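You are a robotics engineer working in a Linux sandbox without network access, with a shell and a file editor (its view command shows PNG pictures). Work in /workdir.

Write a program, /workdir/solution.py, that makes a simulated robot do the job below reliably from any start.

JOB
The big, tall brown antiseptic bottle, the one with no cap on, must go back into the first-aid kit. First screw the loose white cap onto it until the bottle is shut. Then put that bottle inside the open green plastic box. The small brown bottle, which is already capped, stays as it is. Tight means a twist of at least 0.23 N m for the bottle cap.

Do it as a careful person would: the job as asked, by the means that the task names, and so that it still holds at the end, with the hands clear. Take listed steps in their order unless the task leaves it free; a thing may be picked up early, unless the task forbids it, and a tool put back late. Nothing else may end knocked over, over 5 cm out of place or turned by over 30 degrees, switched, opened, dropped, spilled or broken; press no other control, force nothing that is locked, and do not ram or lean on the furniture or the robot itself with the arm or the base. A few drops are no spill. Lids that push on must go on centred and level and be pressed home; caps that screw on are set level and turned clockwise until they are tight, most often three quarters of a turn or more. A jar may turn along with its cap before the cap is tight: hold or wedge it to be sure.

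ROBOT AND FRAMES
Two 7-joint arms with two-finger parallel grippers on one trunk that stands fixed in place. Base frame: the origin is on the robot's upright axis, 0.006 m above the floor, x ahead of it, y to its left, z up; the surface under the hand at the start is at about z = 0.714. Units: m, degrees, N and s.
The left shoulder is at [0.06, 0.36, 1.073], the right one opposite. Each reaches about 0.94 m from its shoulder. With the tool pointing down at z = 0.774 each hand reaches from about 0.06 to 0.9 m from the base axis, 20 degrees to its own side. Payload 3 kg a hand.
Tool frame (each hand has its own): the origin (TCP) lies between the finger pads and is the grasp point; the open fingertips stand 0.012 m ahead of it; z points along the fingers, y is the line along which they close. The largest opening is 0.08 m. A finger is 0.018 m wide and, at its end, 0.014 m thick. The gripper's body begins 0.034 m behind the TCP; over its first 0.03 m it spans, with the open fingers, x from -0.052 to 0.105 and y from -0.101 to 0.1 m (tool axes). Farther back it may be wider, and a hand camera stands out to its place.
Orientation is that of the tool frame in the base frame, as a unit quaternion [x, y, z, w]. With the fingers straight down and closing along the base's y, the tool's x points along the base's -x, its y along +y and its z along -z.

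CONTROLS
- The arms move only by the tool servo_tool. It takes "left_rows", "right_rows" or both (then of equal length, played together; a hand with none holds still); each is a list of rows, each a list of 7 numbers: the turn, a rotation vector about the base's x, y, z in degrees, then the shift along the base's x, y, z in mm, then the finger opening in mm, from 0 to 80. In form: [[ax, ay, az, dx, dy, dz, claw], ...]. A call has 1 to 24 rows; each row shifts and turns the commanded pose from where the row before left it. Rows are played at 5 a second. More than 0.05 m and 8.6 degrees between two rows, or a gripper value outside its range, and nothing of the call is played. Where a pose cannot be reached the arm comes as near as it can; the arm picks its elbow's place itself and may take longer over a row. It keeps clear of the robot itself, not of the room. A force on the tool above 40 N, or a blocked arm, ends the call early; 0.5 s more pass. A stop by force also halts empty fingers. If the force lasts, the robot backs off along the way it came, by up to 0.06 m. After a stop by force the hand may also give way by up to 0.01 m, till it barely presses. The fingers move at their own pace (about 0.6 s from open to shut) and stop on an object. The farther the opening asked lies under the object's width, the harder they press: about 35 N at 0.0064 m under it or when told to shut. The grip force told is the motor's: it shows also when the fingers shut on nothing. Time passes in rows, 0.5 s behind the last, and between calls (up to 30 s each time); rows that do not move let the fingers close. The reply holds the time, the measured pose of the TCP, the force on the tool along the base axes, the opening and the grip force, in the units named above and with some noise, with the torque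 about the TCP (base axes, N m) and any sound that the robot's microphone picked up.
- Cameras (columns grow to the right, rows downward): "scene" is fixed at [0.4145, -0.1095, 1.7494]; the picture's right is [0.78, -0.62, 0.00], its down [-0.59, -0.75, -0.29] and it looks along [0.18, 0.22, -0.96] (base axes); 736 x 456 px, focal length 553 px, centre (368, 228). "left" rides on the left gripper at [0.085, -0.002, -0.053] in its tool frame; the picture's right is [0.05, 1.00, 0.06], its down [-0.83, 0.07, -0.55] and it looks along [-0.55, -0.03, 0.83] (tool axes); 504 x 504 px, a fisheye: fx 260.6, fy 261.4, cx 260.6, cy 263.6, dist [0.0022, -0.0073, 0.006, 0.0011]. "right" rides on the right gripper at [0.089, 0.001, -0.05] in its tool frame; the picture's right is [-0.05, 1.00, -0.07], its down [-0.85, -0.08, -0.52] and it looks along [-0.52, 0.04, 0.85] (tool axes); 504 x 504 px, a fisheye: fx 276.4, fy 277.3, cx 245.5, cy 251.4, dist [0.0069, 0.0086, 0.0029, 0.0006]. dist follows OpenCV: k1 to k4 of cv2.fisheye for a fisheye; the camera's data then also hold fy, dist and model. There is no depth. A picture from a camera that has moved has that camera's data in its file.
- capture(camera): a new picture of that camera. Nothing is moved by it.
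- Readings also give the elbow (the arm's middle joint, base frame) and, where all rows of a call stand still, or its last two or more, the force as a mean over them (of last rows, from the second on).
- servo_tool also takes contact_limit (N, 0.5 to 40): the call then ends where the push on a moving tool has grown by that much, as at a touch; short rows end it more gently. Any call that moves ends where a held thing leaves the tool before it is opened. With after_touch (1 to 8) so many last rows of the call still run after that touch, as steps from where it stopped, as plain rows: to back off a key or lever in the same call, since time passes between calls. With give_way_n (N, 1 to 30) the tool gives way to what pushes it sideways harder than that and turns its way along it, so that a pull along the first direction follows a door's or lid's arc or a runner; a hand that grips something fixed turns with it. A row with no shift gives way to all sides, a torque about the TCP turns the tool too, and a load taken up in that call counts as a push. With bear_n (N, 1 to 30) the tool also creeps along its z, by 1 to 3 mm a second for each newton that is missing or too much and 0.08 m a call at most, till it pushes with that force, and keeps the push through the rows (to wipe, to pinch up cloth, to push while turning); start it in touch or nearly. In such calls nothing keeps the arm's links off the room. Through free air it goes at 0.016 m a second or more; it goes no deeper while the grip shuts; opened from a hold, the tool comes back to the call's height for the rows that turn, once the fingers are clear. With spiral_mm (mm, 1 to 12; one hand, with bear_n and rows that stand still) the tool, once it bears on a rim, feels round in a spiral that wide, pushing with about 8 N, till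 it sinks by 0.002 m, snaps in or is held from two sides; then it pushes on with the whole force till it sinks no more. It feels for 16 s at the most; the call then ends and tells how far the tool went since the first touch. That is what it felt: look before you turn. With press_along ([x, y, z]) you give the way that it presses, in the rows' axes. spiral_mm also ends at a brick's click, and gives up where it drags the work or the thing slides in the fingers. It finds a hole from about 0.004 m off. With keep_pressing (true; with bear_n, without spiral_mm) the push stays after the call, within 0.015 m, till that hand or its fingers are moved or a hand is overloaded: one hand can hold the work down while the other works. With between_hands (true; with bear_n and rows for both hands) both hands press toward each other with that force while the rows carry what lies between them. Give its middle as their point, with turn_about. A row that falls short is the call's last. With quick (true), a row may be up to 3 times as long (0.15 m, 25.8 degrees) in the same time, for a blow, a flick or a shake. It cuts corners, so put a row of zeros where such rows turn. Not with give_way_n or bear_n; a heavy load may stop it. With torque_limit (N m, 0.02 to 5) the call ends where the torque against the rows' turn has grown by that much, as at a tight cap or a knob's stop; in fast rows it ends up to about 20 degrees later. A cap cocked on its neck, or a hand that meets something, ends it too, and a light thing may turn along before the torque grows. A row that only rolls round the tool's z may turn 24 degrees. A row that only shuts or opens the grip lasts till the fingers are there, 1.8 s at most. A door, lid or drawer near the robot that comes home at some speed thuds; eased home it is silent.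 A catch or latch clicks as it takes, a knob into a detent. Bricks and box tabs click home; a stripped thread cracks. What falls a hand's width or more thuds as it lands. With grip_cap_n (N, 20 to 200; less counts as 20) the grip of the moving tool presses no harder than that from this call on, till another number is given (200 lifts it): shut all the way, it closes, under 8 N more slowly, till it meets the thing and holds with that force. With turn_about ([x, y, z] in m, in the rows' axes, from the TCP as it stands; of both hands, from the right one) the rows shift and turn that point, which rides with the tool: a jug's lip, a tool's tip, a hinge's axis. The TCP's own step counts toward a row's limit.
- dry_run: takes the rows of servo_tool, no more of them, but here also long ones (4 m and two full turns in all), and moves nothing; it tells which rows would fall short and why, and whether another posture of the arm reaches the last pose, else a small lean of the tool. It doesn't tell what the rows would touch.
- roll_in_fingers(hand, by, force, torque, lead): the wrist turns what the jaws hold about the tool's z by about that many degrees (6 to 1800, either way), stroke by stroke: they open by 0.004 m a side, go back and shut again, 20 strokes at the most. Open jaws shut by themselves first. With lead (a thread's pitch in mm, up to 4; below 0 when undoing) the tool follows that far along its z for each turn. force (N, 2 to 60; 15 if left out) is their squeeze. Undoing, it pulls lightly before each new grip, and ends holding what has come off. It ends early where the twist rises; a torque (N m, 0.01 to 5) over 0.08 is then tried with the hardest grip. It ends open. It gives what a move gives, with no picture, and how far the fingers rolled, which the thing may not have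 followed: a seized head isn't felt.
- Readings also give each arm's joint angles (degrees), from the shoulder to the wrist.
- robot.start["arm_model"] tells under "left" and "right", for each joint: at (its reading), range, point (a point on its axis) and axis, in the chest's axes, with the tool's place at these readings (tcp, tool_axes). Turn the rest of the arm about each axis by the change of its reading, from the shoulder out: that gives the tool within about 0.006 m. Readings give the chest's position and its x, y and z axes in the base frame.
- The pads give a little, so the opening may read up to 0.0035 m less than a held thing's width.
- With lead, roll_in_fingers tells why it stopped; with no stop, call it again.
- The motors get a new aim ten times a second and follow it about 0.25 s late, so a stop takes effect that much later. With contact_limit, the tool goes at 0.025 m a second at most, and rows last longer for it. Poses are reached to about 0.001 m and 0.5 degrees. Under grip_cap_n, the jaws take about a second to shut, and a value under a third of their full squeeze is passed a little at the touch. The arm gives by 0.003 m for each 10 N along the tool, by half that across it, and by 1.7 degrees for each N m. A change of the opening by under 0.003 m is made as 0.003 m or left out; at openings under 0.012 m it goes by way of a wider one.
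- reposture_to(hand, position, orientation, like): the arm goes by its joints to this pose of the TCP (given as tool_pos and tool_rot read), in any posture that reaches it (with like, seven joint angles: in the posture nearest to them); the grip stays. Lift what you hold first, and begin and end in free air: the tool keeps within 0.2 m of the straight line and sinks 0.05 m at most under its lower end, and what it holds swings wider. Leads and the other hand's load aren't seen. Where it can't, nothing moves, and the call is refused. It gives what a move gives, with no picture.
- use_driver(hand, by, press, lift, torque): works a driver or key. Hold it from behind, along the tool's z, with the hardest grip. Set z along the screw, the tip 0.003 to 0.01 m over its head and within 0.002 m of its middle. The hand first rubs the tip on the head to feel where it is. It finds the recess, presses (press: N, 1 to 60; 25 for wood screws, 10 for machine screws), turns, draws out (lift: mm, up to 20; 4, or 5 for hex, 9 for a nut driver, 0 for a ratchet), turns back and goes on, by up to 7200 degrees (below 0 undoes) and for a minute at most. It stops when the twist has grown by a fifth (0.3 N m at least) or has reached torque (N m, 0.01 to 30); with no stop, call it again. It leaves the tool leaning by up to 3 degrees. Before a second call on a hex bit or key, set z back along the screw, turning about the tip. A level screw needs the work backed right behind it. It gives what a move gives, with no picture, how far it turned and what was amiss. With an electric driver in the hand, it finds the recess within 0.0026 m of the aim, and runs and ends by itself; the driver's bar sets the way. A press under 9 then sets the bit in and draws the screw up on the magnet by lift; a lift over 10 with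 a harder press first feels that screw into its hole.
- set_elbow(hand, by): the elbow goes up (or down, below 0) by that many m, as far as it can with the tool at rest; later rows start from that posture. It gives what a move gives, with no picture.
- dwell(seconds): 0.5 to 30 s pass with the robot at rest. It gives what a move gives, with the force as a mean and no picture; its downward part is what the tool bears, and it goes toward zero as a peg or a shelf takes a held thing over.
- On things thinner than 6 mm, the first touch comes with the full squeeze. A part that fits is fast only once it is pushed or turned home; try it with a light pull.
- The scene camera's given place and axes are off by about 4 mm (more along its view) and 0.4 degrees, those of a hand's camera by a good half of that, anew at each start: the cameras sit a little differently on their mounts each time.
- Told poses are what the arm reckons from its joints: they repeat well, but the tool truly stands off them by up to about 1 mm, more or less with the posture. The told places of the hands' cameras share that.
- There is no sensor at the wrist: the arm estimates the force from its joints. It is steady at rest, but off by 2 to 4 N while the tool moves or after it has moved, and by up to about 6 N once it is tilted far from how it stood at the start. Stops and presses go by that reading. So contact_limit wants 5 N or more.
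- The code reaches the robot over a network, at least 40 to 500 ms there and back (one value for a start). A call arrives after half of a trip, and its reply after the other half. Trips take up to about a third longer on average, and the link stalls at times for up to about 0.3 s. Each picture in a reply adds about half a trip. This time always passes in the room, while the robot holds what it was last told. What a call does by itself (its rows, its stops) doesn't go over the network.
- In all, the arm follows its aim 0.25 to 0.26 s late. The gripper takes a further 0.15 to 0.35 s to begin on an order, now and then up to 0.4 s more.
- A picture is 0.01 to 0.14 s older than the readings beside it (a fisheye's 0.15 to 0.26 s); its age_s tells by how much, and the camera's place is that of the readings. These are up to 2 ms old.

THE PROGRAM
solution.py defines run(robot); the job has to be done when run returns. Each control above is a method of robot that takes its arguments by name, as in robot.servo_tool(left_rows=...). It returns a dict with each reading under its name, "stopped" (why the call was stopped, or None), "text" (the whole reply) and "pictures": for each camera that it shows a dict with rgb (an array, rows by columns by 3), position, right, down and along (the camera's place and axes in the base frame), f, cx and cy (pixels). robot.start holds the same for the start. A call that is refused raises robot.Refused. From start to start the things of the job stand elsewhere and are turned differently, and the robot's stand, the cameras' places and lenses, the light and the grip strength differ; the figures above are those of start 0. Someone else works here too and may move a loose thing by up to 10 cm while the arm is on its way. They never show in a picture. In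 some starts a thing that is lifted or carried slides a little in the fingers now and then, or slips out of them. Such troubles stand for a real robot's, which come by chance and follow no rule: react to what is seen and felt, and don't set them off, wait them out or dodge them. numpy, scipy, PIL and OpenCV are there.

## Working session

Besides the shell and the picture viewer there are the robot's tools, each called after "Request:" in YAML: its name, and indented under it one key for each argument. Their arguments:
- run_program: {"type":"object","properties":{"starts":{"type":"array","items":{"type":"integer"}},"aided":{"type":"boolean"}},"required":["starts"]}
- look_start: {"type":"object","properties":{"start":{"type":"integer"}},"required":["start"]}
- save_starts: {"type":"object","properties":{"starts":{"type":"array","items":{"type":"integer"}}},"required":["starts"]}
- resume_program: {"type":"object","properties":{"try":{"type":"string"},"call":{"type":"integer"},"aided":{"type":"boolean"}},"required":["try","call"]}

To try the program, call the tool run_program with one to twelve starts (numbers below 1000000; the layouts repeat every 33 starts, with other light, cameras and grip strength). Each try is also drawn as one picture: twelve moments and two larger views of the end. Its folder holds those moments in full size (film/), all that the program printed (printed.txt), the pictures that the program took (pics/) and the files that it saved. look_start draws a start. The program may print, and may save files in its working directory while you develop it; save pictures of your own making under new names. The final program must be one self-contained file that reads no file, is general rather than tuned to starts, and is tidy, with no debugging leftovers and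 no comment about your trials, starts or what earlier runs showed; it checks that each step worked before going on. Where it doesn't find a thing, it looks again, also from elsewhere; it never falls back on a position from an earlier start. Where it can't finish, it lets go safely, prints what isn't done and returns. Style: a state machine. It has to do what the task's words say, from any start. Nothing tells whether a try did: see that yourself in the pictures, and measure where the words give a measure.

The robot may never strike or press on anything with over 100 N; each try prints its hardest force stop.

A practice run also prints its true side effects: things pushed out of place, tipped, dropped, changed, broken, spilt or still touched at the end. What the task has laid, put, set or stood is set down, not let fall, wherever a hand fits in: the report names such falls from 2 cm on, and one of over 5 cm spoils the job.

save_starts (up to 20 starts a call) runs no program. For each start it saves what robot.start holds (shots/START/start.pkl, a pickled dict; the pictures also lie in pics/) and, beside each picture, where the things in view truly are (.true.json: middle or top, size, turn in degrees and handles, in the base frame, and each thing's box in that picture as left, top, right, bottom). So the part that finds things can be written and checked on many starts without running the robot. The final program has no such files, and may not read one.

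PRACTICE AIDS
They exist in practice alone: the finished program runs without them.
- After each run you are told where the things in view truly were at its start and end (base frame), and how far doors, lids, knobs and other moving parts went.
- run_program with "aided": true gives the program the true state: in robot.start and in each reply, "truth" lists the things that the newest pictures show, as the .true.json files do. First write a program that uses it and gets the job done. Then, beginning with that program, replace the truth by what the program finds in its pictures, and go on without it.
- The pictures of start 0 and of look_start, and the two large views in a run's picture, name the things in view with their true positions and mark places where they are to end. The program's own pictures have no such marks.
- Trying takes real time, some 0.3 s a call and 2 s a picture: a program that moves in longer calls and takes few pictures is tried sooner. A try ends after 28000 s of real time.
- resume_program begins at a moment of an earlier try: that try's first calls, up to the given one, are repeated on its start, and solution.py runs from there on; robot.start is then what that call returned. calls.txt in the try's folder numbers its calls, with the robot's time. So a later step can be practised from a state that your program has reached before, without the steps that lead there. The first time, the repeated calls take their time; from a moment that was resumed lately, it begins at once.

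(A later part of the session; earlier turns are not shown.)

View /workdir/runs/013_start1001/film.png

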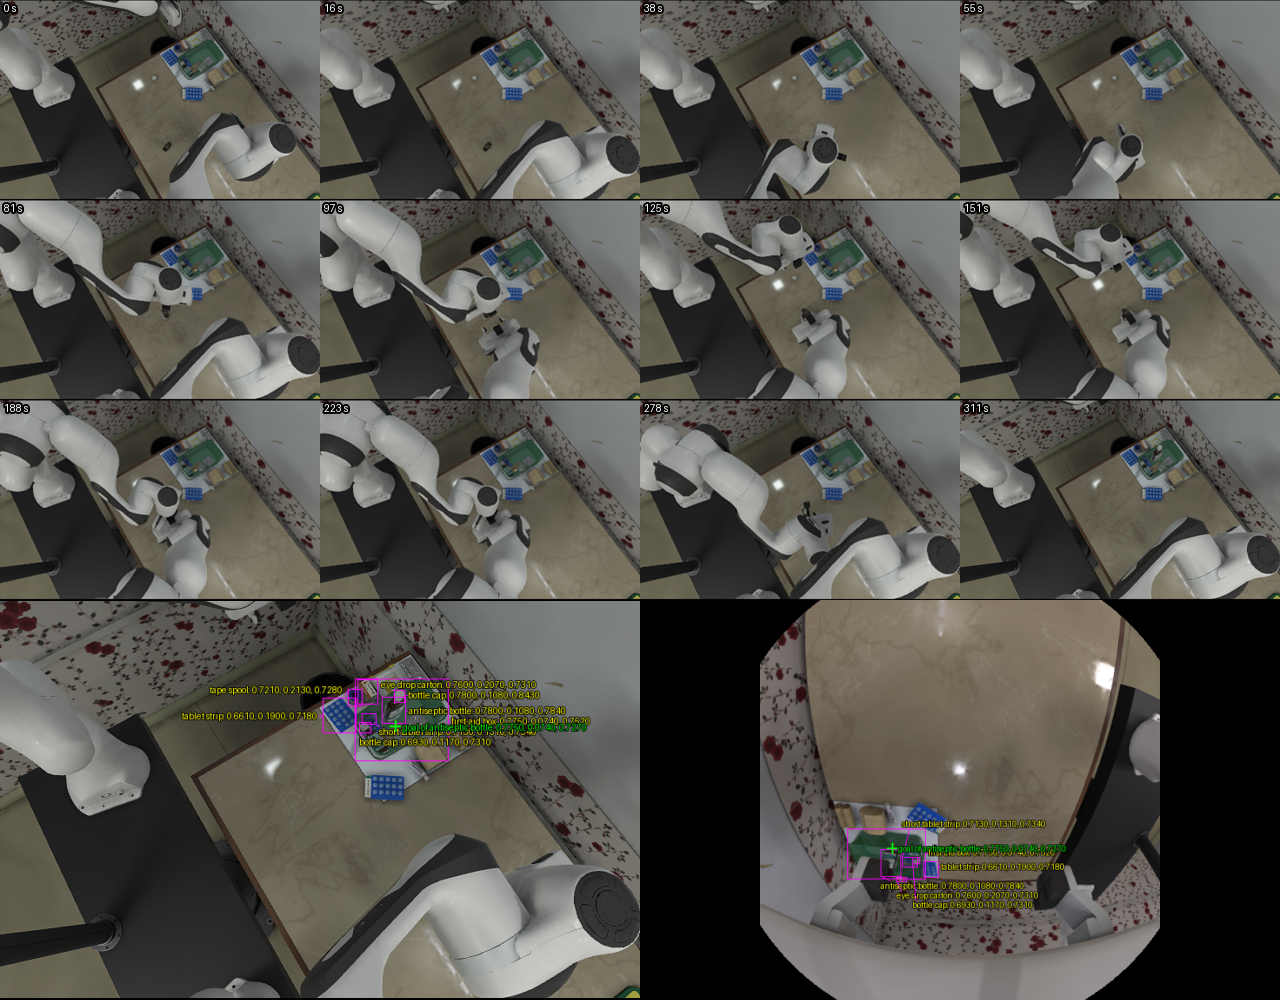

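Request:
run_program:
  starts: [2000,2001,2002,2003,2004,2005,2006,2007,2008,2009,2010,2011]

```text
start 2000: the program ran to its end; ended at 312 s after 189 calls; force stops 0; side effects: none; picture: runs/014_start2000/film.png
truly, at the start (base frame, m): antiseptic bottle middle [0.372, 0.102, 0.795], turned 57.0 degrees; first-aid box middle [0.785, 0.086, 0.766], turned -86.0 degrees; tablet strip middle [0.664, 0.194, 0.732], turned 8.0 degrees; tape spool middle [0.722, 0.221, 0.743], turned -86.0 degrees; bottle cap middle [0.514, 0.118, 0.739], turned -40.0 degrees; eye drop carton middle [0.762, 0.217, 0.743], turned -88.0 degrees
truly, at the end (base frame, m): antiseptic bottle middle [0.79, 0.12, 0.798], turned 1.0 degrees; first-aid box middle [0.785, 0.086, 0.766], turned -86.0 degrees; bottle cap middle [0.79, 0.12, 0.857], turned -131.0 degrees; tablet strip middle [0.664, 0.194, 0.732], turned 8.0 degrees; tape spool middle [0.722, 0.221, 0.743], turned -86.0 degrees; eye drop carton middle [0.762, 0.217, 0.743], turned -88.0 degrees; short tablet strip middle [0.72, 0.139, 0.747], turned 93.0 degrees; bottle cap middle [0.7, 0.123, 0.744], turned 4.0 degrees; cotton wool wad middle [0.741, 0.166, 0.738]
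Done: the bottle is shut and stands in the box.

start 2001: the program ran to its end; ended at 257 s after 174 calls; force stops 0; side effects: none; picture: runs/014_start2001/film.png
truly, at the start (base frame, m): antiseptic bottle middle [0.604, -0.004, 0.784], turned 77.0 degrees; first-aid box middle [0.776, 0.162, 0.755], turned -83.0 degrees; bottle cap middle [0.506, 0.179, 0.728], turned -65.0 degrees; tablet strip middle [0.704, 0.031, 0.731], turned -82.0 degrees; plaster pack middle [0.694, 0.03, 0.723], turned -83.0 degrees; tablet strip middle [0.649, 0.264, 0.721], turned 11.0 degrees; tube cap middle [0.777, -0.011, 0.729], turned 13.0 degrees; tape spool middle [0.706, 0.293, 0.731], turned -83.0 degrees; bottle cap middle [0.689, 0.195, 0.733], turned 7.0 degrees; short tablet strip middle [0.708, 0.212, 0.736], turned 97.0 degrees; ointment tube middle [0.769, 0.027, 0.724], turned 13.0 degrees; cotton wool wad middle [0.728, 0.245, 0.727]; eye drop carton middle [0.746, 0.292, 0.732], turned -85.0 degrees; antiseptic bottle middle [0.695, 0.152, 0.733], turned 7.0 degrees; cut tablet strip middle [0.723, 0.185, 0.723], turned -83.0 degrees; crepe bandage middle [0.819, 0.042, 0.74]
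truly, at the end (base frame, m): antiseptic bottle middle [0.454, -0.079, 0.784], turned 89.0 degrees; first-aid box middle [0.776, 0.162, 0.755], turned -83.0 degrees; bottle cap middle [0.454, -0.079, 0.843], turned -65.0 degrees; tablet strip middle [0.649, 0.264, 0.721], turned 11.0 degrees; tape spool middle [0.706, 0.293, 0.731], turned -83.0 degrees; bottle cap middle [0.689, 0.195, 0.733], turned 7.0 degrees; short tablet strip middle [0.708, 0.212, 0.736], turned 97.0 degrees; cotton wool wad middle [0.728, 0.245, 0.727]; eye drop carton middle [0.746, 0.292, 0.732], turned -85.0 degrees; antiseptic bottle middle [0.695, 0.152, 0.733], turned 7.0 degrees; cut tablet strip middle [0.723, 0.185, 0.723], turned -83.0 degrees
Stopped: the bottle slipped

start 2002: the program ran to its end; ended at 131 s after 106 calls; force stops 0; side effects: antiseptic big is still touched; picture: runs/014_start2002/film.png
truly, at the start (base frame, m): antiseptic bottle middle [0.367, 0.022, 0.794], turned 52.0 degrees; first-aid box middle [0.782, 0.054, 0.765], turned -89.0 degrees; tablet strip middle [0.635, -0.081, 0.741], turned -148.0 degrees; plaster pack middle [0.63, -0.072, 0.733], turned -148.0 degrees; tube cap middle [0.765, -0.118, 0.738], turned 7.0 degrees; ointment tube middle [0.76, -0.08, 0.733], turned 7.0 degrees; antiseptic bottle middle [0.7, 0.053, 0.743], turned 1.0 degrees; crepe bandage middle [0.812, -0.069, 0.749]; bottle cap middle [0.518, 0.084, 0.738], turned -82.0 degrees; medicine spoon middle [0.752, 0.001, 0.734], turned -87.0 degrees; tablet strip middle [0.655, 0.168, 0.73], turned 18.0 degrees; tape spool middle [0.725, 0.192, 0.741], turned -89.0 degrees; vitamin strip middle [0.759, 0.04, 0.733], turned -88.0 degrees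; empty foil wrapper middle [0.785, 0.023, 0.737], its own corners [[0.753, 0.029, 0.736], [0.762, -0.001, 0.737], [0.818, 0.017, 0.736], [0.808, 0.047, 0.736]], 100% lying open; bottle cap middle [0.699, 0.096, 0.743], turned 1.0 degrees; cut tablet strip middle [0.731, 0.082, 0.733], turned -89.0 degrees
truly, at the end (base frame, m): antiseptic bottle middle [0.423, -0.108, 0.794], turned 91.0 degrees; first-aid box middle [0.782, 0.054, 0.765], turned -89.0 degrees; bottle cap middle [0.54, -0.123, 0.738], turned 96.0 degrees; plaster pack middle [0.63, -0.072, 0.733], turned -148.0 degrees; tablet strip middle [0.635, -0.081, 0.741], turned -148.0 degrees; antiseptic bottle middle [0.7, 0.053, 0.743], turned 1.0 degrees; ointment tube middle [0.76, -0.08, 0.733], turned 7.0 degrees; bottle cap middle [0.699, 0.096, 0.743], turned 1.0 degrees; medicine spoon middle [0.752, 0.001, 0.734], turned -87.0 degrees; tablet strip middle [0.655, 0.168, 0.73], turned 18.0 degrees; cut tablet strip middle [0.731, 0.082, 0.733], turned -89.0 degrees; vitamin strip middle [0.759, 0.04, 0.733], turned -88.0 degrees; empty foil wrapper middle [0.785, 0.023, 0.737], its own corners [[0.753, 0.029, 0.736], [0.762, -0.001, 0.737], [0.818, 0.017, 0.736], [0.808, 0.047, 0.736]], 100% lying open; crepe bandage middle [0.812, -0.069, 0.749]; cotton wool wad middle [0.744, 0.143, 0.736]; tape spool middle [0.725, 0.192, 0.741], turned -89.0 degrees
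Stopped: the cap slipped

start 2003: the program ran to its end; ended at 277 s after 183 calls; force stops 0; side effects: none; picture: runs/014_start2003/film.png
truly, at the start (base frame, m): antiseptic bottle middle [0.501, 0.044, 0.789], turned 144.0 degrees; first-aid box middle [0.86, 0.033, 0.76], turned -93.0 degrees; bottle cap middle [0.587, 0.089, 0.734], turned -69.0 degrees; tablet strip middle [0.754, 0.156, 0.726], turned 0.0 degrees; tablet strip middle [0.734, -0.124, 0.737], turned -43.0 degrees; plaster pack middle [0.726, -0.132, 0.729], turned -43.0 degrees; tape spool middle [0.815, 0.175, 0.736], turned -94.0 degrees; bottle cap middle [0.781, 0.081, 0.739], turned -3.0 degrees; short tablet strip middle [0.802, 0.094, 0.742], turned 86.0 degrees; eye drop carton middle [0.854, 0.166, 0.739], turned -96.0 degrees; cotton wool wad middle [0.826, 0.118, 0.732]; tube cap middle [0.829, -0.136, 0.733], turned 2.0 degrees; antiseptic bottle middle [0.778, 0.038, 0.739], turned -3.0 degrees; ointment tube middle [0.827, -0.099, 0.729], turned 2.0 degrees; cut tablet strip middle [0.812, 0.065, 0.729], turned -93.0 degrees; crepe bandage middle [0.88, -0.092, 0.745]
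truly, at the end (base frame, m): antiseptic bottle middle [0.867, 0.067, 0.792], turned -3.0 degrees; first-aid box middle [0.86, 0.033, 0.76], turned -93.0 degrees
Done: the bottle is shut and stands in the box.

start 2004: the program ran to its end; ended at 243 s after 184 calls; force stops 0; side effects: none; picture: runs/014_start2004/film.png
truly, at the start (base frame, m): antiseptic bottle middle [0.518, -0.236, 0.793], turned -86.0 degrees; first-aid box middle [0.81, 0.085, 0.764], turned -89.0 degrees; bottle cap middle [0.727, 0.127, 0.742], turned 1.0 degrees; short tablet strip middle [0.747, 0.142, 0.745], turned 90.0 degrees; antiseptic bottle middle [0.728, 0.084, 0.742], turned 1.0 degrees; tablet strip middle [0.694, 0.2, 0.729], turned 5.0 degrees; cotton wool wad middle [0.771, 0.17, 0.735]; tape spool middle [0.754, 0.224, 0.739], turned 91.0 degrees; cut tablet strip middle [0.76, 0.114, 0.732], turned -89.0 degrees; bottle cap middle [0.545, 0.119, 0.737], turned -70.0 degrees; eye drop carton middle [0.794, 0.218, 0.741], turned -91.0 degrees; vitamin strip middle [0.787, 0.071, 0.733], turned -88.0 degrees; medicine spoon middle [0.78, 0.032, 0.733], turned -88.0 degrees; empty foil wrapper middle [0.813, 0.054, 0.736], its own corners [[0.781, 0.06, 0.736], [0.79, 0.031, 0.736], [0.845, 0.048, 0.735], [0.836, 0.078, 0.735]], 100% lying open; tablet strip middle [0.702, -0.058, 0.74], turned -120.0 degrees; plaster pack middle [0.694, -0.052, 0.732], turned -120.0 degrees
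truly, at the end (base frame, m): antiseptic bottle middle [0.816, 0.12, 0.796], turned -178.0 degrees; first-aid box middle [0.81, 0.085, 0.764], turned -89.0 degrees; bottle cap middle [0.816, 0.12, 0.855], turned -157.0 degrees; tablet strip middle [0.694, 0.2, 0.729], turned 5.0 degrees; tape spool middle [0.754, 0.224, 0.739], turned 91.0 degrees; bottle cap middle [0.727, 0.127, 0.742], turned 1.0 degrees; short tablet strip middle [0.747, 0.142, 0.745], turned 90.0 degrees
Done: the bottle is shut and stands in the box.

start 2005: the program ran to its end; ended at 277 s after 179 calls; force stops 0; side effects: antiseptic big is still touched; picture: runs/014_start2005/film.png
truly, at the start (base frame, m): antiseptic bottle middle [0.463, -0.05, 0.78], turned 111.0 degrees; first-aid box middle [0.838, -0.084, 0.751], turned -95.0 degrees; tablet strip middle [0.736, 0.043, 0.716], turned -2.0 degrees; tape spool middle [0.797, 0.06, 0.727], turned -96.0 degrees; bottle cap middle [0.574, -0.024, 0.724], turned -145.0 degrees; eye drop carton middle [0.836, 0.05, 0.728], turned -98.0 degrees; tablet strip middle [0.711, -0.238, 0.726], turned -80.0 degrees; plaster pack middle [0.701, -0.239, 0.719], turned -80.0 degrees; cotton wool wad middle [0.808, 0.008, 0.723]; short tablet strip middle [0.782, -0.021, 0.732], turned 84.0 degrees; bottle cap middle [0.76, -0.033, 0.729], turned -5.0 degrees; cut tablet strip middle [0.791, -0.05, 0.719], turned -95.0 degrees; tube cap middle [0.801, -0.251, 0.724], turned 0.0 degrees; antiseptic bottle middle [0.756, -0.076, 0.729], turned -5.0 degrees; ointment tube middle [0.801, -0.214, 0.719], turned 0.0 degrees; cotton bud pouch middle [0.911, 0.036, 0.721]
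truly, at the end (base frame, m): antiseptic bottle middle [0.451, -0.225, 0.78], turned 87.0 degrees; first-aid box middle [0.838, -0.084, 0.751], turned -95.0 degrees; bottle cap middle [0.451, -0.225, 0.839], turned -148.0 degrees; plaster pack middle [0.701, -0.239, 0.719], turned -80.0 degrees; tablet strip middle [0.711, -0.238, 0.726], turned -80.0 degrees; antiseptic bottle middle [0.756, -0.076, 0.729], turned -5.0 degrees; tube cap middle [0.801, -0.251, 0.724], turned 0.0 degrees; ointment tube middle [0.801, -0.214, 0.719], turned 0.0 degrees; bottle cap middle [0.76, -0.033, 0.729], turned -5.0 degrees; medicine spoon middle [0.803, -0.133, 0.72], turned -94.0 degrees; cut tablet strip middle [0.791, -0.05, 0.719], turned -95.0 degrees; vitamin strip middle [0.814, -0.095, 0.72], turned -95.0 degrees; short tablet strip middle [0.782, -0.021, 0.732], turned 84.0 degrees; tablet strip middle [0.736, 0.043, 0.716], turned -2.0 degrees; crepe bandage middle [0.854, -0.21, 0.735]; empty foil wrapper middle [0.838, -0.115, 0.723], its own corners [[0.806, -0.106, 0.723], [0.813, -0.136, 0.723], [0.869, -0.125, 0.722], [0.863, -0.094, 0.722]], 100% lying open
Stopped: not tight

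start 2006: the program ran to its end; ended at 295 s after 184 calls; force stops 0; side effects: none; picture: runs/014_start2006/film.png
truly, at the start (base frame, m): antiseptic bottle middle [0.299, -0.118, 0.778], turned -89.0 degrees; first-aid box middle [0.812, -0.064, 0.749], turned -96.0 degrees; tablet strip middle [0.68, -0.18, 0.725], turned -123.0 degrees; plaster pack middle [0.672, -0.173, 0.717], turned -124.0 degrees; bottle cap middle [0.56, 0.012, 0.723], turned -144.0 degrees; tablet strip middle [0.71, 0.064, 0.715], turned -2.0 degrees; tape spool middle [0.772, 0.08, 0.726], turned -96.0 degrees; bottle cap middle [0.734, -0.012, 0.728], turned -5.0 degrees; short tablet strip middle [0.756, 0.0, 0.73], turned 84.0 degrees; ointment tube middle [0.774, -0.193, 0.718], turned 0.0 degrees; cotton wool wad middle [0.782, 0.028, 0.722]; antiseptic bottle middle [0.73, -0.055, 0.728], turned -5.0 degrees; eye drop carton middle [0.811, 0.07, 0.726], turned -98.0 degrees
truly, at the end (base frame, m): antiseptic bottle middle [0.821, -0.03, 0.781], turned 174.0 degrees; first-aid box middle [0.812, -0.064, 0.749], turned -96.0 degrees
truly, parts that move: left bench drawer slides from 0 (shut) to 330 (open) mm: 0 at the start, 0 to 0 on the way, 0 at the end
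Done: the bottle is shut and stands in the box.

start 2007: the program ran to its end; ended at 287 s after 189 calls; force stops 0; side effects: none; picture: runs/014_start2007/film.png
truly, at the start (base frame, m): antiseptic bottle middle [0.686, -0.102, 0.781], turned -82.0 degrees; first-aid box middle [0.895, -0.003, 0.752], turned -95.0 degrees; bottle cap middle [0.644, 0.075, 0.725], turned -102.0 degrees; tablet strip middle [0.793, 0.124, 0.717], turned -2.0 degrees; plaster pack middle [0.786, -0.114, 0.72], turned -95.0 degrees; tablet strip middle [0.796, -0.116, 0.728], turned -95.0 degrees
truly, at the end (base frame, m): antiseptic bottle middle [0.904, 0.03, 0.784], turned 174.0 degrees; first-aid box middle [0.895, -0.003, 0.752], turned -95.0 degrees
Done: the bottle is shut and stands in the box.

start 2008: the program ran to its end; ended at 246 s after 185 calls; force stops 0; side effects: none; picture: runs/014_start2008/film.png
truly, at the start (base frame, m): antiseptic bottle middle [0.656, -0.228, 0.78], turned 5.0 degrees; first-aid box middle [0.836, 0.098, 0.751], turned -83.0 degrees; tablet strip middle [0.71, 0.201, 0.717], turned 10.0 degrees; tape spool middle [0.767, 0.23, 0.727], turned -84.0 degrees; short tablet strip middle [0.768, 0.148, 0.733], turned 96.0 degrees; bottle cap middle [0.749, 0.132, 0.73], turned 7.0 degrees; bottle cap middle [0.579, 0.106, 0.725], turned -134.0 degrees; cotton wool wad middle [0.788, 0.181, 0.724]; eye drop carton middle [0.807, 0.228, 0.728], turned -86.0 degrees; antiseptic bottle middle [0.754, 0.089, 0.73], turned 7.0 degrees; cut tablet strip middle [0.783, 0.122, 0.72], turned -83.0 degrees; cotton bud pouch middle [0.883, 0.23, 0.722]; vitamin strip middle [0.815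, 0.082, 0.72], turned -83.0 degrees; empty foil wrapper middle [0.842, 0.067, 0.723], its own corners [[0.81, 0.07, 0.723], [0.822, 0.042, 0.724], [0.875, 0.064, 0.723], [0.863, 0.093, 0.722]], 100% lying open; medicine spoon middle [0.812, 0.042, 0.721], turned -82.0 degrees; antacid strip middle [0.898, 0.084, 0.72], turned -73.0 degrees
truly, at the end (base frame, m): antiseptic bottle middle [0.839, 0.133, 0.783], turned 6.0 degrees; first-aid box middle [0.836, 0.098, 0.751], turned -83.0 degrees; bottle cap middle [0.839, 0.133, 0.842], turned 142.0 degrees; tablet strip middle [0.71, 0.201, 0.717], turned 10.0 degrees
Done: the bottle is shut and stands in the box.

start 2009: the program ran to its end; ended at 162 s after 105 calls; force stops 0; side effects: antiseptic big is still touched; picture: runs/014_start2009/film.png
truly, at the start (base frame, m): antiseptic bottle middle [0.45, -0.289, 0.795], turned 113.0 degrees; first-aid box middle [0.847, -0.026, 0.766], turned -92.0 degrees; bottle cap middle [0.596, 0.026, 0.74], turned -106.0 degrees; tablet strip middle [0.738, 0.095, 0.732], turned 2.0 degrees; bottle cap middle [0.767, 0.021, 0.744], turned -2.0 degrees; antiseptic bottle middle [0.765, -0.022, 0.745], turned -2.0 degrees; plaster pack middle [0.704, -0.137, 0.734], turned -121.0 degrees; short tablet strip middle [0.788, 0.034, 0.748], turned 88.0 degrees; tablet strip middle [0.712, -0.143, 0.742], turned -121.0 degrees; tape spool middle [0.798, 0.116, 0.741], turned 88.0 degrees; cut tablet strip middle [0.799, 0.006, 0.735], turned -92.0 degrees; cotton wool wad middle [0.814, 0.066, 0.738]
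truly, at the end (base frame, m): antiseptic bottle middle [0.449, -0.176, 0.795], turned 89.0 degrees; first-aid box middle [0.847, -0.026, 0.766], turned -92.0 degrees; bottle cap middle [0.593, 0.022, 0.74], turned -68.0 degrees; plaster pack middle [0.704, -0.137, 0.734], turned -121.0 degrees; tablet strip middle [0.712, -0.143, 0.742], turned -121.0 degrees; antiseptic bottle middle [0.765, -0.022, 0.745], turned -2.0 degrees; ointment tube middle [0.818, -0.158, 0.734], turned 4.0 degrees; bottle cap middle [0.767, 0.021, 0.744], turned -2.0 degrees; medicine spoon middle [0.815, -0.077, 0.736], turned -90.0 degrees; cut tablet strip middle [0.799, 0.006, 0.735], turned -92.0 degrees; short tablet strip middle [0.788, 0.034, 0.748], turned 88.0 degrees; tablet strip middle [0.738, 0.095, 0.732], turned 2.0 degrees; vitamin strip middle [0.824, -0.038, 0.735], turned -91.0 degrees; empty foil wrapper middle [0.849, -0.057, 0.738], its own corners [[0.817, -0.049, 0.738], [0.825, -0.079, 0.739], [0.881, -0.064, 0.737], [0.873, -0.034, 0.736]], 100% lying open; crepe bandage middle [0.871, -0.15, 0.751]; cotton wool wad middle [0.814, 0.066, 0.738]
Stopped: the cap slipped

start 2010: the program ran to its end; ended at 125 s after 104 calls; force stops 0; side effects: antiseptic big is still touched; picture: runs/014_start2010/film.png
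truly, at the start (base frame, m): antiseptic bottle middle [0.283, -0.009, 0.796], turned -52.0 degrees; first-aid box middle [0.77, 0.06, 0.767], turned -87.0 degrees; tablet strip middle [0.622, -0.084, 0.743], turned -135.0 degrees; tablet strip middle [0.62, 0.164, 0.732], turned 18.0 degrees; plaster pack middle [0.615, -0.076, 0.735], turned -135.0 degrees; bottle cap middle [0.51, 0.096, 0.74], turned -103.0 degrees; tape spool middle [0.709, 0.196, 0.743], turned -87.0 degrees; short tablet strip middle [0.705, 0.114, 0.748], turned 93.0 degrees; bottle cap middle [0.686, 0.099, 0.745], turned 3.0 degrees; eye drop carton middle [0.749, 0.192, 0.746], turned -89.0 degrees; cotton wool wad middle [0.729, 0.148, 0.738]; antiseptic bottle middle [0.688, 0.056, 0.745], turned 3.0 degrees; cut tablet strip middle [0.719, 0.087, 0.735], turned -87.0 degrees
truly, at the end (base frame, m): antiseptic bottle middle [0.451, -0.106, 0.796], turned -92.0 degrees; first-aid box middle [0.77, 0.06, 0.767], turned -87.0 degrees; bottle cap middle [0.529, -0.13, 0.741], turned -176.0 degrees; plaster pack middle [0.615, -0.076, 0.735], turned -135.0 degrees; tablet strip middle [0.622, -0.084, 0.743], turned -135.0 degrees; antiseptic bottle middle [0.688, 0.056, 0.745], turned 3.0 degrees; ointment tube middle [0.753, -0.074, 0.736], turned 9.0 degrees; tube cap middle [0.76, -0.114, 0.741], turned 9.0 degrees; bottle cap middle [0.686, 0.099, 0.745], turned 3.0 degrees; medicine spoon middle [0.743, 0.006, 0.736], turned -85.0 degrees; tablet strip middle [0.62, 0.164, 0.732], turned 18.0 degrees; cut tablet strip middle [0.719, 0.087, 0.735], turned -87.0 degrees; vitamin strip middle [0.748, 0.045, 0.735], turned -86.0 degrees; short tablet strip middle [0.705, 0.114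, 0.748], turned 93.0 degrees; empty foil wrapper middle [0.775, 0.029, 0.739], its own corners [[0.742, 0.034, 0.738], [0.753, 0.005, 0.739], [0.807, 0.024, 0.738], [0.797, 0.054, 0.737]], 100% lying open; crepe bandage middle [0.805, -0.062, 0.751]
Stopped: the cap slipped

start 2011: the program ran to its end; ended at 268 s after 189 calls; force stops 0; side effects: none; picture: runs/014_start2011/film.png
truly, at the start (base frame, m): antiseptic bottle middle [0.454, -0.034, 0.786], turned -107.0 degrees; first-aid box middle [0.766, 0.091, 0.757], turned -88.0 degrees; bottle cap middle [0.503, 0.122, 0.73], turned -113.0 degrees; tablet strip middle [0.648, 0.204, 0.722], turned 6.0 degrees; tablet strip middle [0.657, -0.071, 0.733], turned -121.0 degrees; plaster pack middle [0.648, -0.065, 0.725], turned -121.0 degrees; bottle cap middle [0.682, 0.132, 0.735], turned 2.0 degrees; tube cap middle [0.75, -0.079, 0.73], turned 8.0 degrees; tape spool middle [0.707, 0.229, 0.732], turned -88.0 degrees; short tablet strip middle [0.702, 0.147, 0.737], turned 91.0 degrees; ointment tube middle [0.746, -0.042, 0.725], turned 8.0 degrees; antiseptic bottle middle [0.684, 0.089, 0.735], turned 2.0 degrees; cotton wool wad middle [0.726, 0.18, 0.728]; crepe bandage middle [0.797, -0.031, 0.741]; eye drop carton middle [0.747, 0.224, 0.735], turned -90.0 degrees; cut tablet strip middle [0.715, 0.119, 0.725], turned -88.0 degrees
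truly, at the end (base frame, m): antiseptic bottle middle [0.77, 0.127, 0.789], turned -179.0 degrees; first-aid box middle [0.766, 0.091, 0.757], turned -88.0 degrees; bottle cap middle [0.77, 0.127, 0.848], turned 159.0 degrees; tablet strip middle [0.648, 0.204, 0.722], turned 6.0 degrees; tape spool middle [0.707, 0.229, 0.732], turned -88.0 degrees; eye drop carton middle [0.747, 0.224, 0.735], turned -90.0 degrees; short tablet strip middle [0.702, 0.147, 0.737], turned 91.0 degrees; bottle cap middle [0.682, 0.132, 0.735], turned 2.0 degrees; cotton wool wad middle [0.726, 0.18, 0.728]
Done: the bottle is shut and stands in the box.
```

```bash
cd /workdir && ls && ls runs | tail -30 && cat src/head.py src/arms.py
```

```text
__pycache__
dev
pics
runs
shots
solution.py
src
start0
010_start0
011_start1
011_start25
011_start27
011_start4
012_start100
012_start114
012_start116
012_start129
012_start151
012_start159
012_start205
012_start317
012_start423
012_start555
013_start1001
013_start1002
013_start1010
014_start2000
014_start2001
014_start2002
014_start2003
014_start2004
014_start2005
014_start2006
014_start2007
014_start2008
014_start2009
014_start2010
014_start2011
"""Screws the loose cap onto the tall antiseptic bottle and stands the bottle in the first-aid box.

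The bottle is stood on a clear patch of the table, where the right hand holds it while the left hand seats the
cap and turns it tight. The left hand then carries it to a bare part of the box's floor. The steps are the states
of a state machine (class Job); each one checks its outcome and names the state that follows.
"""
from collections import Counter

import cv2
import numpy as np
from scipy import ndimage
from scipy.spatial.transform import Rotation

UP = np.array([0.0, 0.0, 1.0])


def heading(degrees):
    return np.array([np.cos(np.radians(degrees)), np.sin(np.radians(degrees)), 0.0])


def bearing(vector):
    return float(np.degrees(np.arctan2(vector[1], vector[0])))


def wrap(degrees, period=360.0):
    return (degrees + period / 2) % period - period / 2


def norm(vectors):
    return np.linalg.norm(vectors, axis=-1)


def unit(vectors):
    return vectors / (norm(vectors)[..., None] + 1e-12)


def turned(degrees):
    return Rotation.from_euler("z", degrees, degrees=True).as_matrix()


def lattice(*axes):
    return np.stack(np.meshgrid(*axes, indexing="ij"), axis=-1)


# ---------------------------------------------------------------- arms

# Resting pose of each hand: position, azimuth, joint angles.
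REST = {"left": ((0.56, 0.30, 1.12), 90.0, (4, -8, 2, 120, 0, 68, -83)),
        "right": ((0.56, -0.36, 1.12), 270.0, (0, -8, 0, 120, 0, 68, -90))}


def attitude(azimuth, lean=0.0):
    """Tool axes with the camera toward azimuth and the fingers leaning that way from straight down."""
    out, a = heading(azimuth), np.radians(lean)
    x, z = out * np.cos(a) + UP * np.sin(a), out * np.sin(a) - UP * np.cos(a)
    return np.column_stack([x, np.cross(z, x), z])


class Hand:
    """One arm. Its jaws stay level, so a pose is a position, an azimuth and a lean."""

    def __init__(self, robot, readings, name):
        self.robot, self.readings, self.name = robot, readings, name
        self.rest, self.mid_azimuth, self.rest_joints = REST[name]
        self.camera_offset = np.zeros(3)
        self.claw = 80.0
        self.resync()

    pos = property(lambda self: np.array(self.readings[self.name + "_tool_pos"]))
    axes = property(lambda self: Rotation.from_quat(self.readings[self.name + "_tool_rot"]).as_matrix())
    width = property(lambda self: self.readings[self.name + "_gripper_width"])
    force = property(lambda self: np.array(self.readings[self.name + "_wrist_force"]))
    twist = property(lambda self: self.readings[self.name + "_torque"][2])

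    def wrapped(self, azimuth):
        """The same azimuth, counted within the wrist's range."""
        return self.mid_azimuth + wrap(azimuth - self.mid_azimuth)

    def resync(self):
        """Takes the measured pose as the commanded one."""
        self.goal, self.goal_axes = self.pos, self.axes
        _, y, z = self.goal_axes.T
        self.azimuth = self.wrapped(bearing(y) + 90)
        self.lean = np.degrees(np.arctan2(z @ heading(self.azimuth), -z[2]))

    def call(self, control, **arguments):
        reply = getattr(self.robot, control)(**arguments)
        self.readings.update(reply)
        return reply

    def play(self, rows, **options):
        return self.call("servo_tool", **{self.name + "_rows": rows}, **options)

    def rows_to(self, pos, azimuth, lean, step, turn):
        """Rows to a pose, each with the pose it commands. Rounding is carried from row to row."""
        swing = np.hypot(azimuth - self.azimuth, lean - self.lean)
        count = int(max(1, np.ceil(norm(pos - self.goal) / step), np.ceil(swing / turn)))
        at, axes, rows = self.goal, self.goal_axes, []
        for share in np.arange(1, count + 1) / count:
            wanted = attitude(self.azimuth + share * (azimuth - self.azimuth), self.lean + share * (lean - self.lean))
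            spin = Rotation.from_matrix(wanted @ axes.T).as_rotvec(degrees=True)
            spin = (spin * min(1.0, 8.4 / (norm(spin) + 1e-9))).round(1)
            shift = ((self.goal + share * (pos - self.goal) - at) * 1000).round(1)
            at, axes = at + shift / 1000, Rotation.from_rotvec(spin, degrees=True).as_matrix() @ axes
            rows.append(([*map(float, spin), *map(float, shift), self.claw], at, axes))
        return rows

    def move(self, pos, azimuth=None, lean=None, step=0.04, turn=7.5, **options):
        """Goes straight to a pose. Returns False if the move ended early or fell short."""
        azimuth = self.azimuth if azimuth is None else self.wrapped(azimuth)
        lean = self.lean if lean is None else lean
        rows = self.rows_to(np.asarray(pos, float), azimuth, lean, step, turn)
        for first in range(0, len(rows), 24):
            part = rows[first:first + 24]
            reply = self.play([row for row, _, _ in part], **options)
            if reply["stopped"] or "out of reach" in reply["text"]:
                self.resync()
                return False
            _, self.goal, self.goal_axes = part[-1]
        self.azimuth, self.lean = azimuth, lean
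        return True

    def settle(self, pos, azimuth=None, lean=None, within=0.0005):
        """Moves to a pose in free air and trims what the arm misses it by."""
        if not self.move(pos, azimuth, lean, step=0.02):
            return False
        for _ in range(4):
            miss = self.pos - pos
            if norm(miss[:2]) < within and abs(miss[2]) < 0.001:
                break
            self.goal = self.goal + 0.6 * miss
            self.move(pos)
        return True

    def reaches(self, pos, azimuth, lean):
        rows = self.rows_to(np.asarray(pos, float), self.wrapped(azimuth), lean, step=0.06, turn=8.4)
        reply = self.robot.dry_run(**{self.name + "_rows": [row for row, _, _ in rows[:24]]})
        return "every row is in reach" in reply["text"]

    def jaws(self, opening_mm, force=200):
        """Opens or shuts the jaws and returns the opening once they have come to rest."""
        self.claw = float(opening_mm)
        for _ in range(3):
            self.play([[0, 0, 0, 0, 0, 0, self.claw]], grip_cap_n=force)
            if abs(self.width * 1000 - self.claw) < 2 or (self.claw == 0 and self.readings[self.name + "_grip_force"] > 10):
                break
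        return self.width

    def grip(self, size, force=200):
        """Closes gently on a thing of about that size and returns the width held."""
        if self.width > size + 0.014:
            self.jaws(round(size * 1000) + 10)
        self.jaws(0, 20)
        return self.jaws(0, force) if force > 20 else self.width

    def press(self, newtons, rows=4, **options):
        """Creeps along the fingers until the tool pushes with that force."""
        self.play([[0, 0, 0, 0, 0, 0, self.claw]] * rows, bear_n=newtons, **options)
        self.goal = self.pos

    def travel(self, pos, azimuth, lean=0.0, over=0.0):
        """Goes to a pose; a longer way is covered no lower than over."""
        if norm((pos - self.goal)[:2]) > 0.08:
            if self.goal[2] < over - 0.01 and not self.move([*self.goal[:2], over]):
                return False
            if pos[2] < over - 0.01 and not self.move([*pos[:2], over], azimuth, lean):
                return False
        return self.move(pos, azimuth, lean)

    def park(self):
        """Goes up and to the side, from where the camera overlooks the table."""
        self.travel(np.array(self.rest), self.mid_azimuth, over=self.rest[2] - 0.16)
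        if np.abs(np.subtract(self.readings[self.name + "_joint angles"], self.rest_joints)).max() > 20:
            try:
                self.call("reposture_to", hand=self.name, position=list(self.rest), like=list(self.rest_joints),
                          orientation=Rotation.from_matrix(attitude(self.mid_azimuth)).as_quat().tolist())
            except self.robot.Refused:
                return
            self.resync()
```

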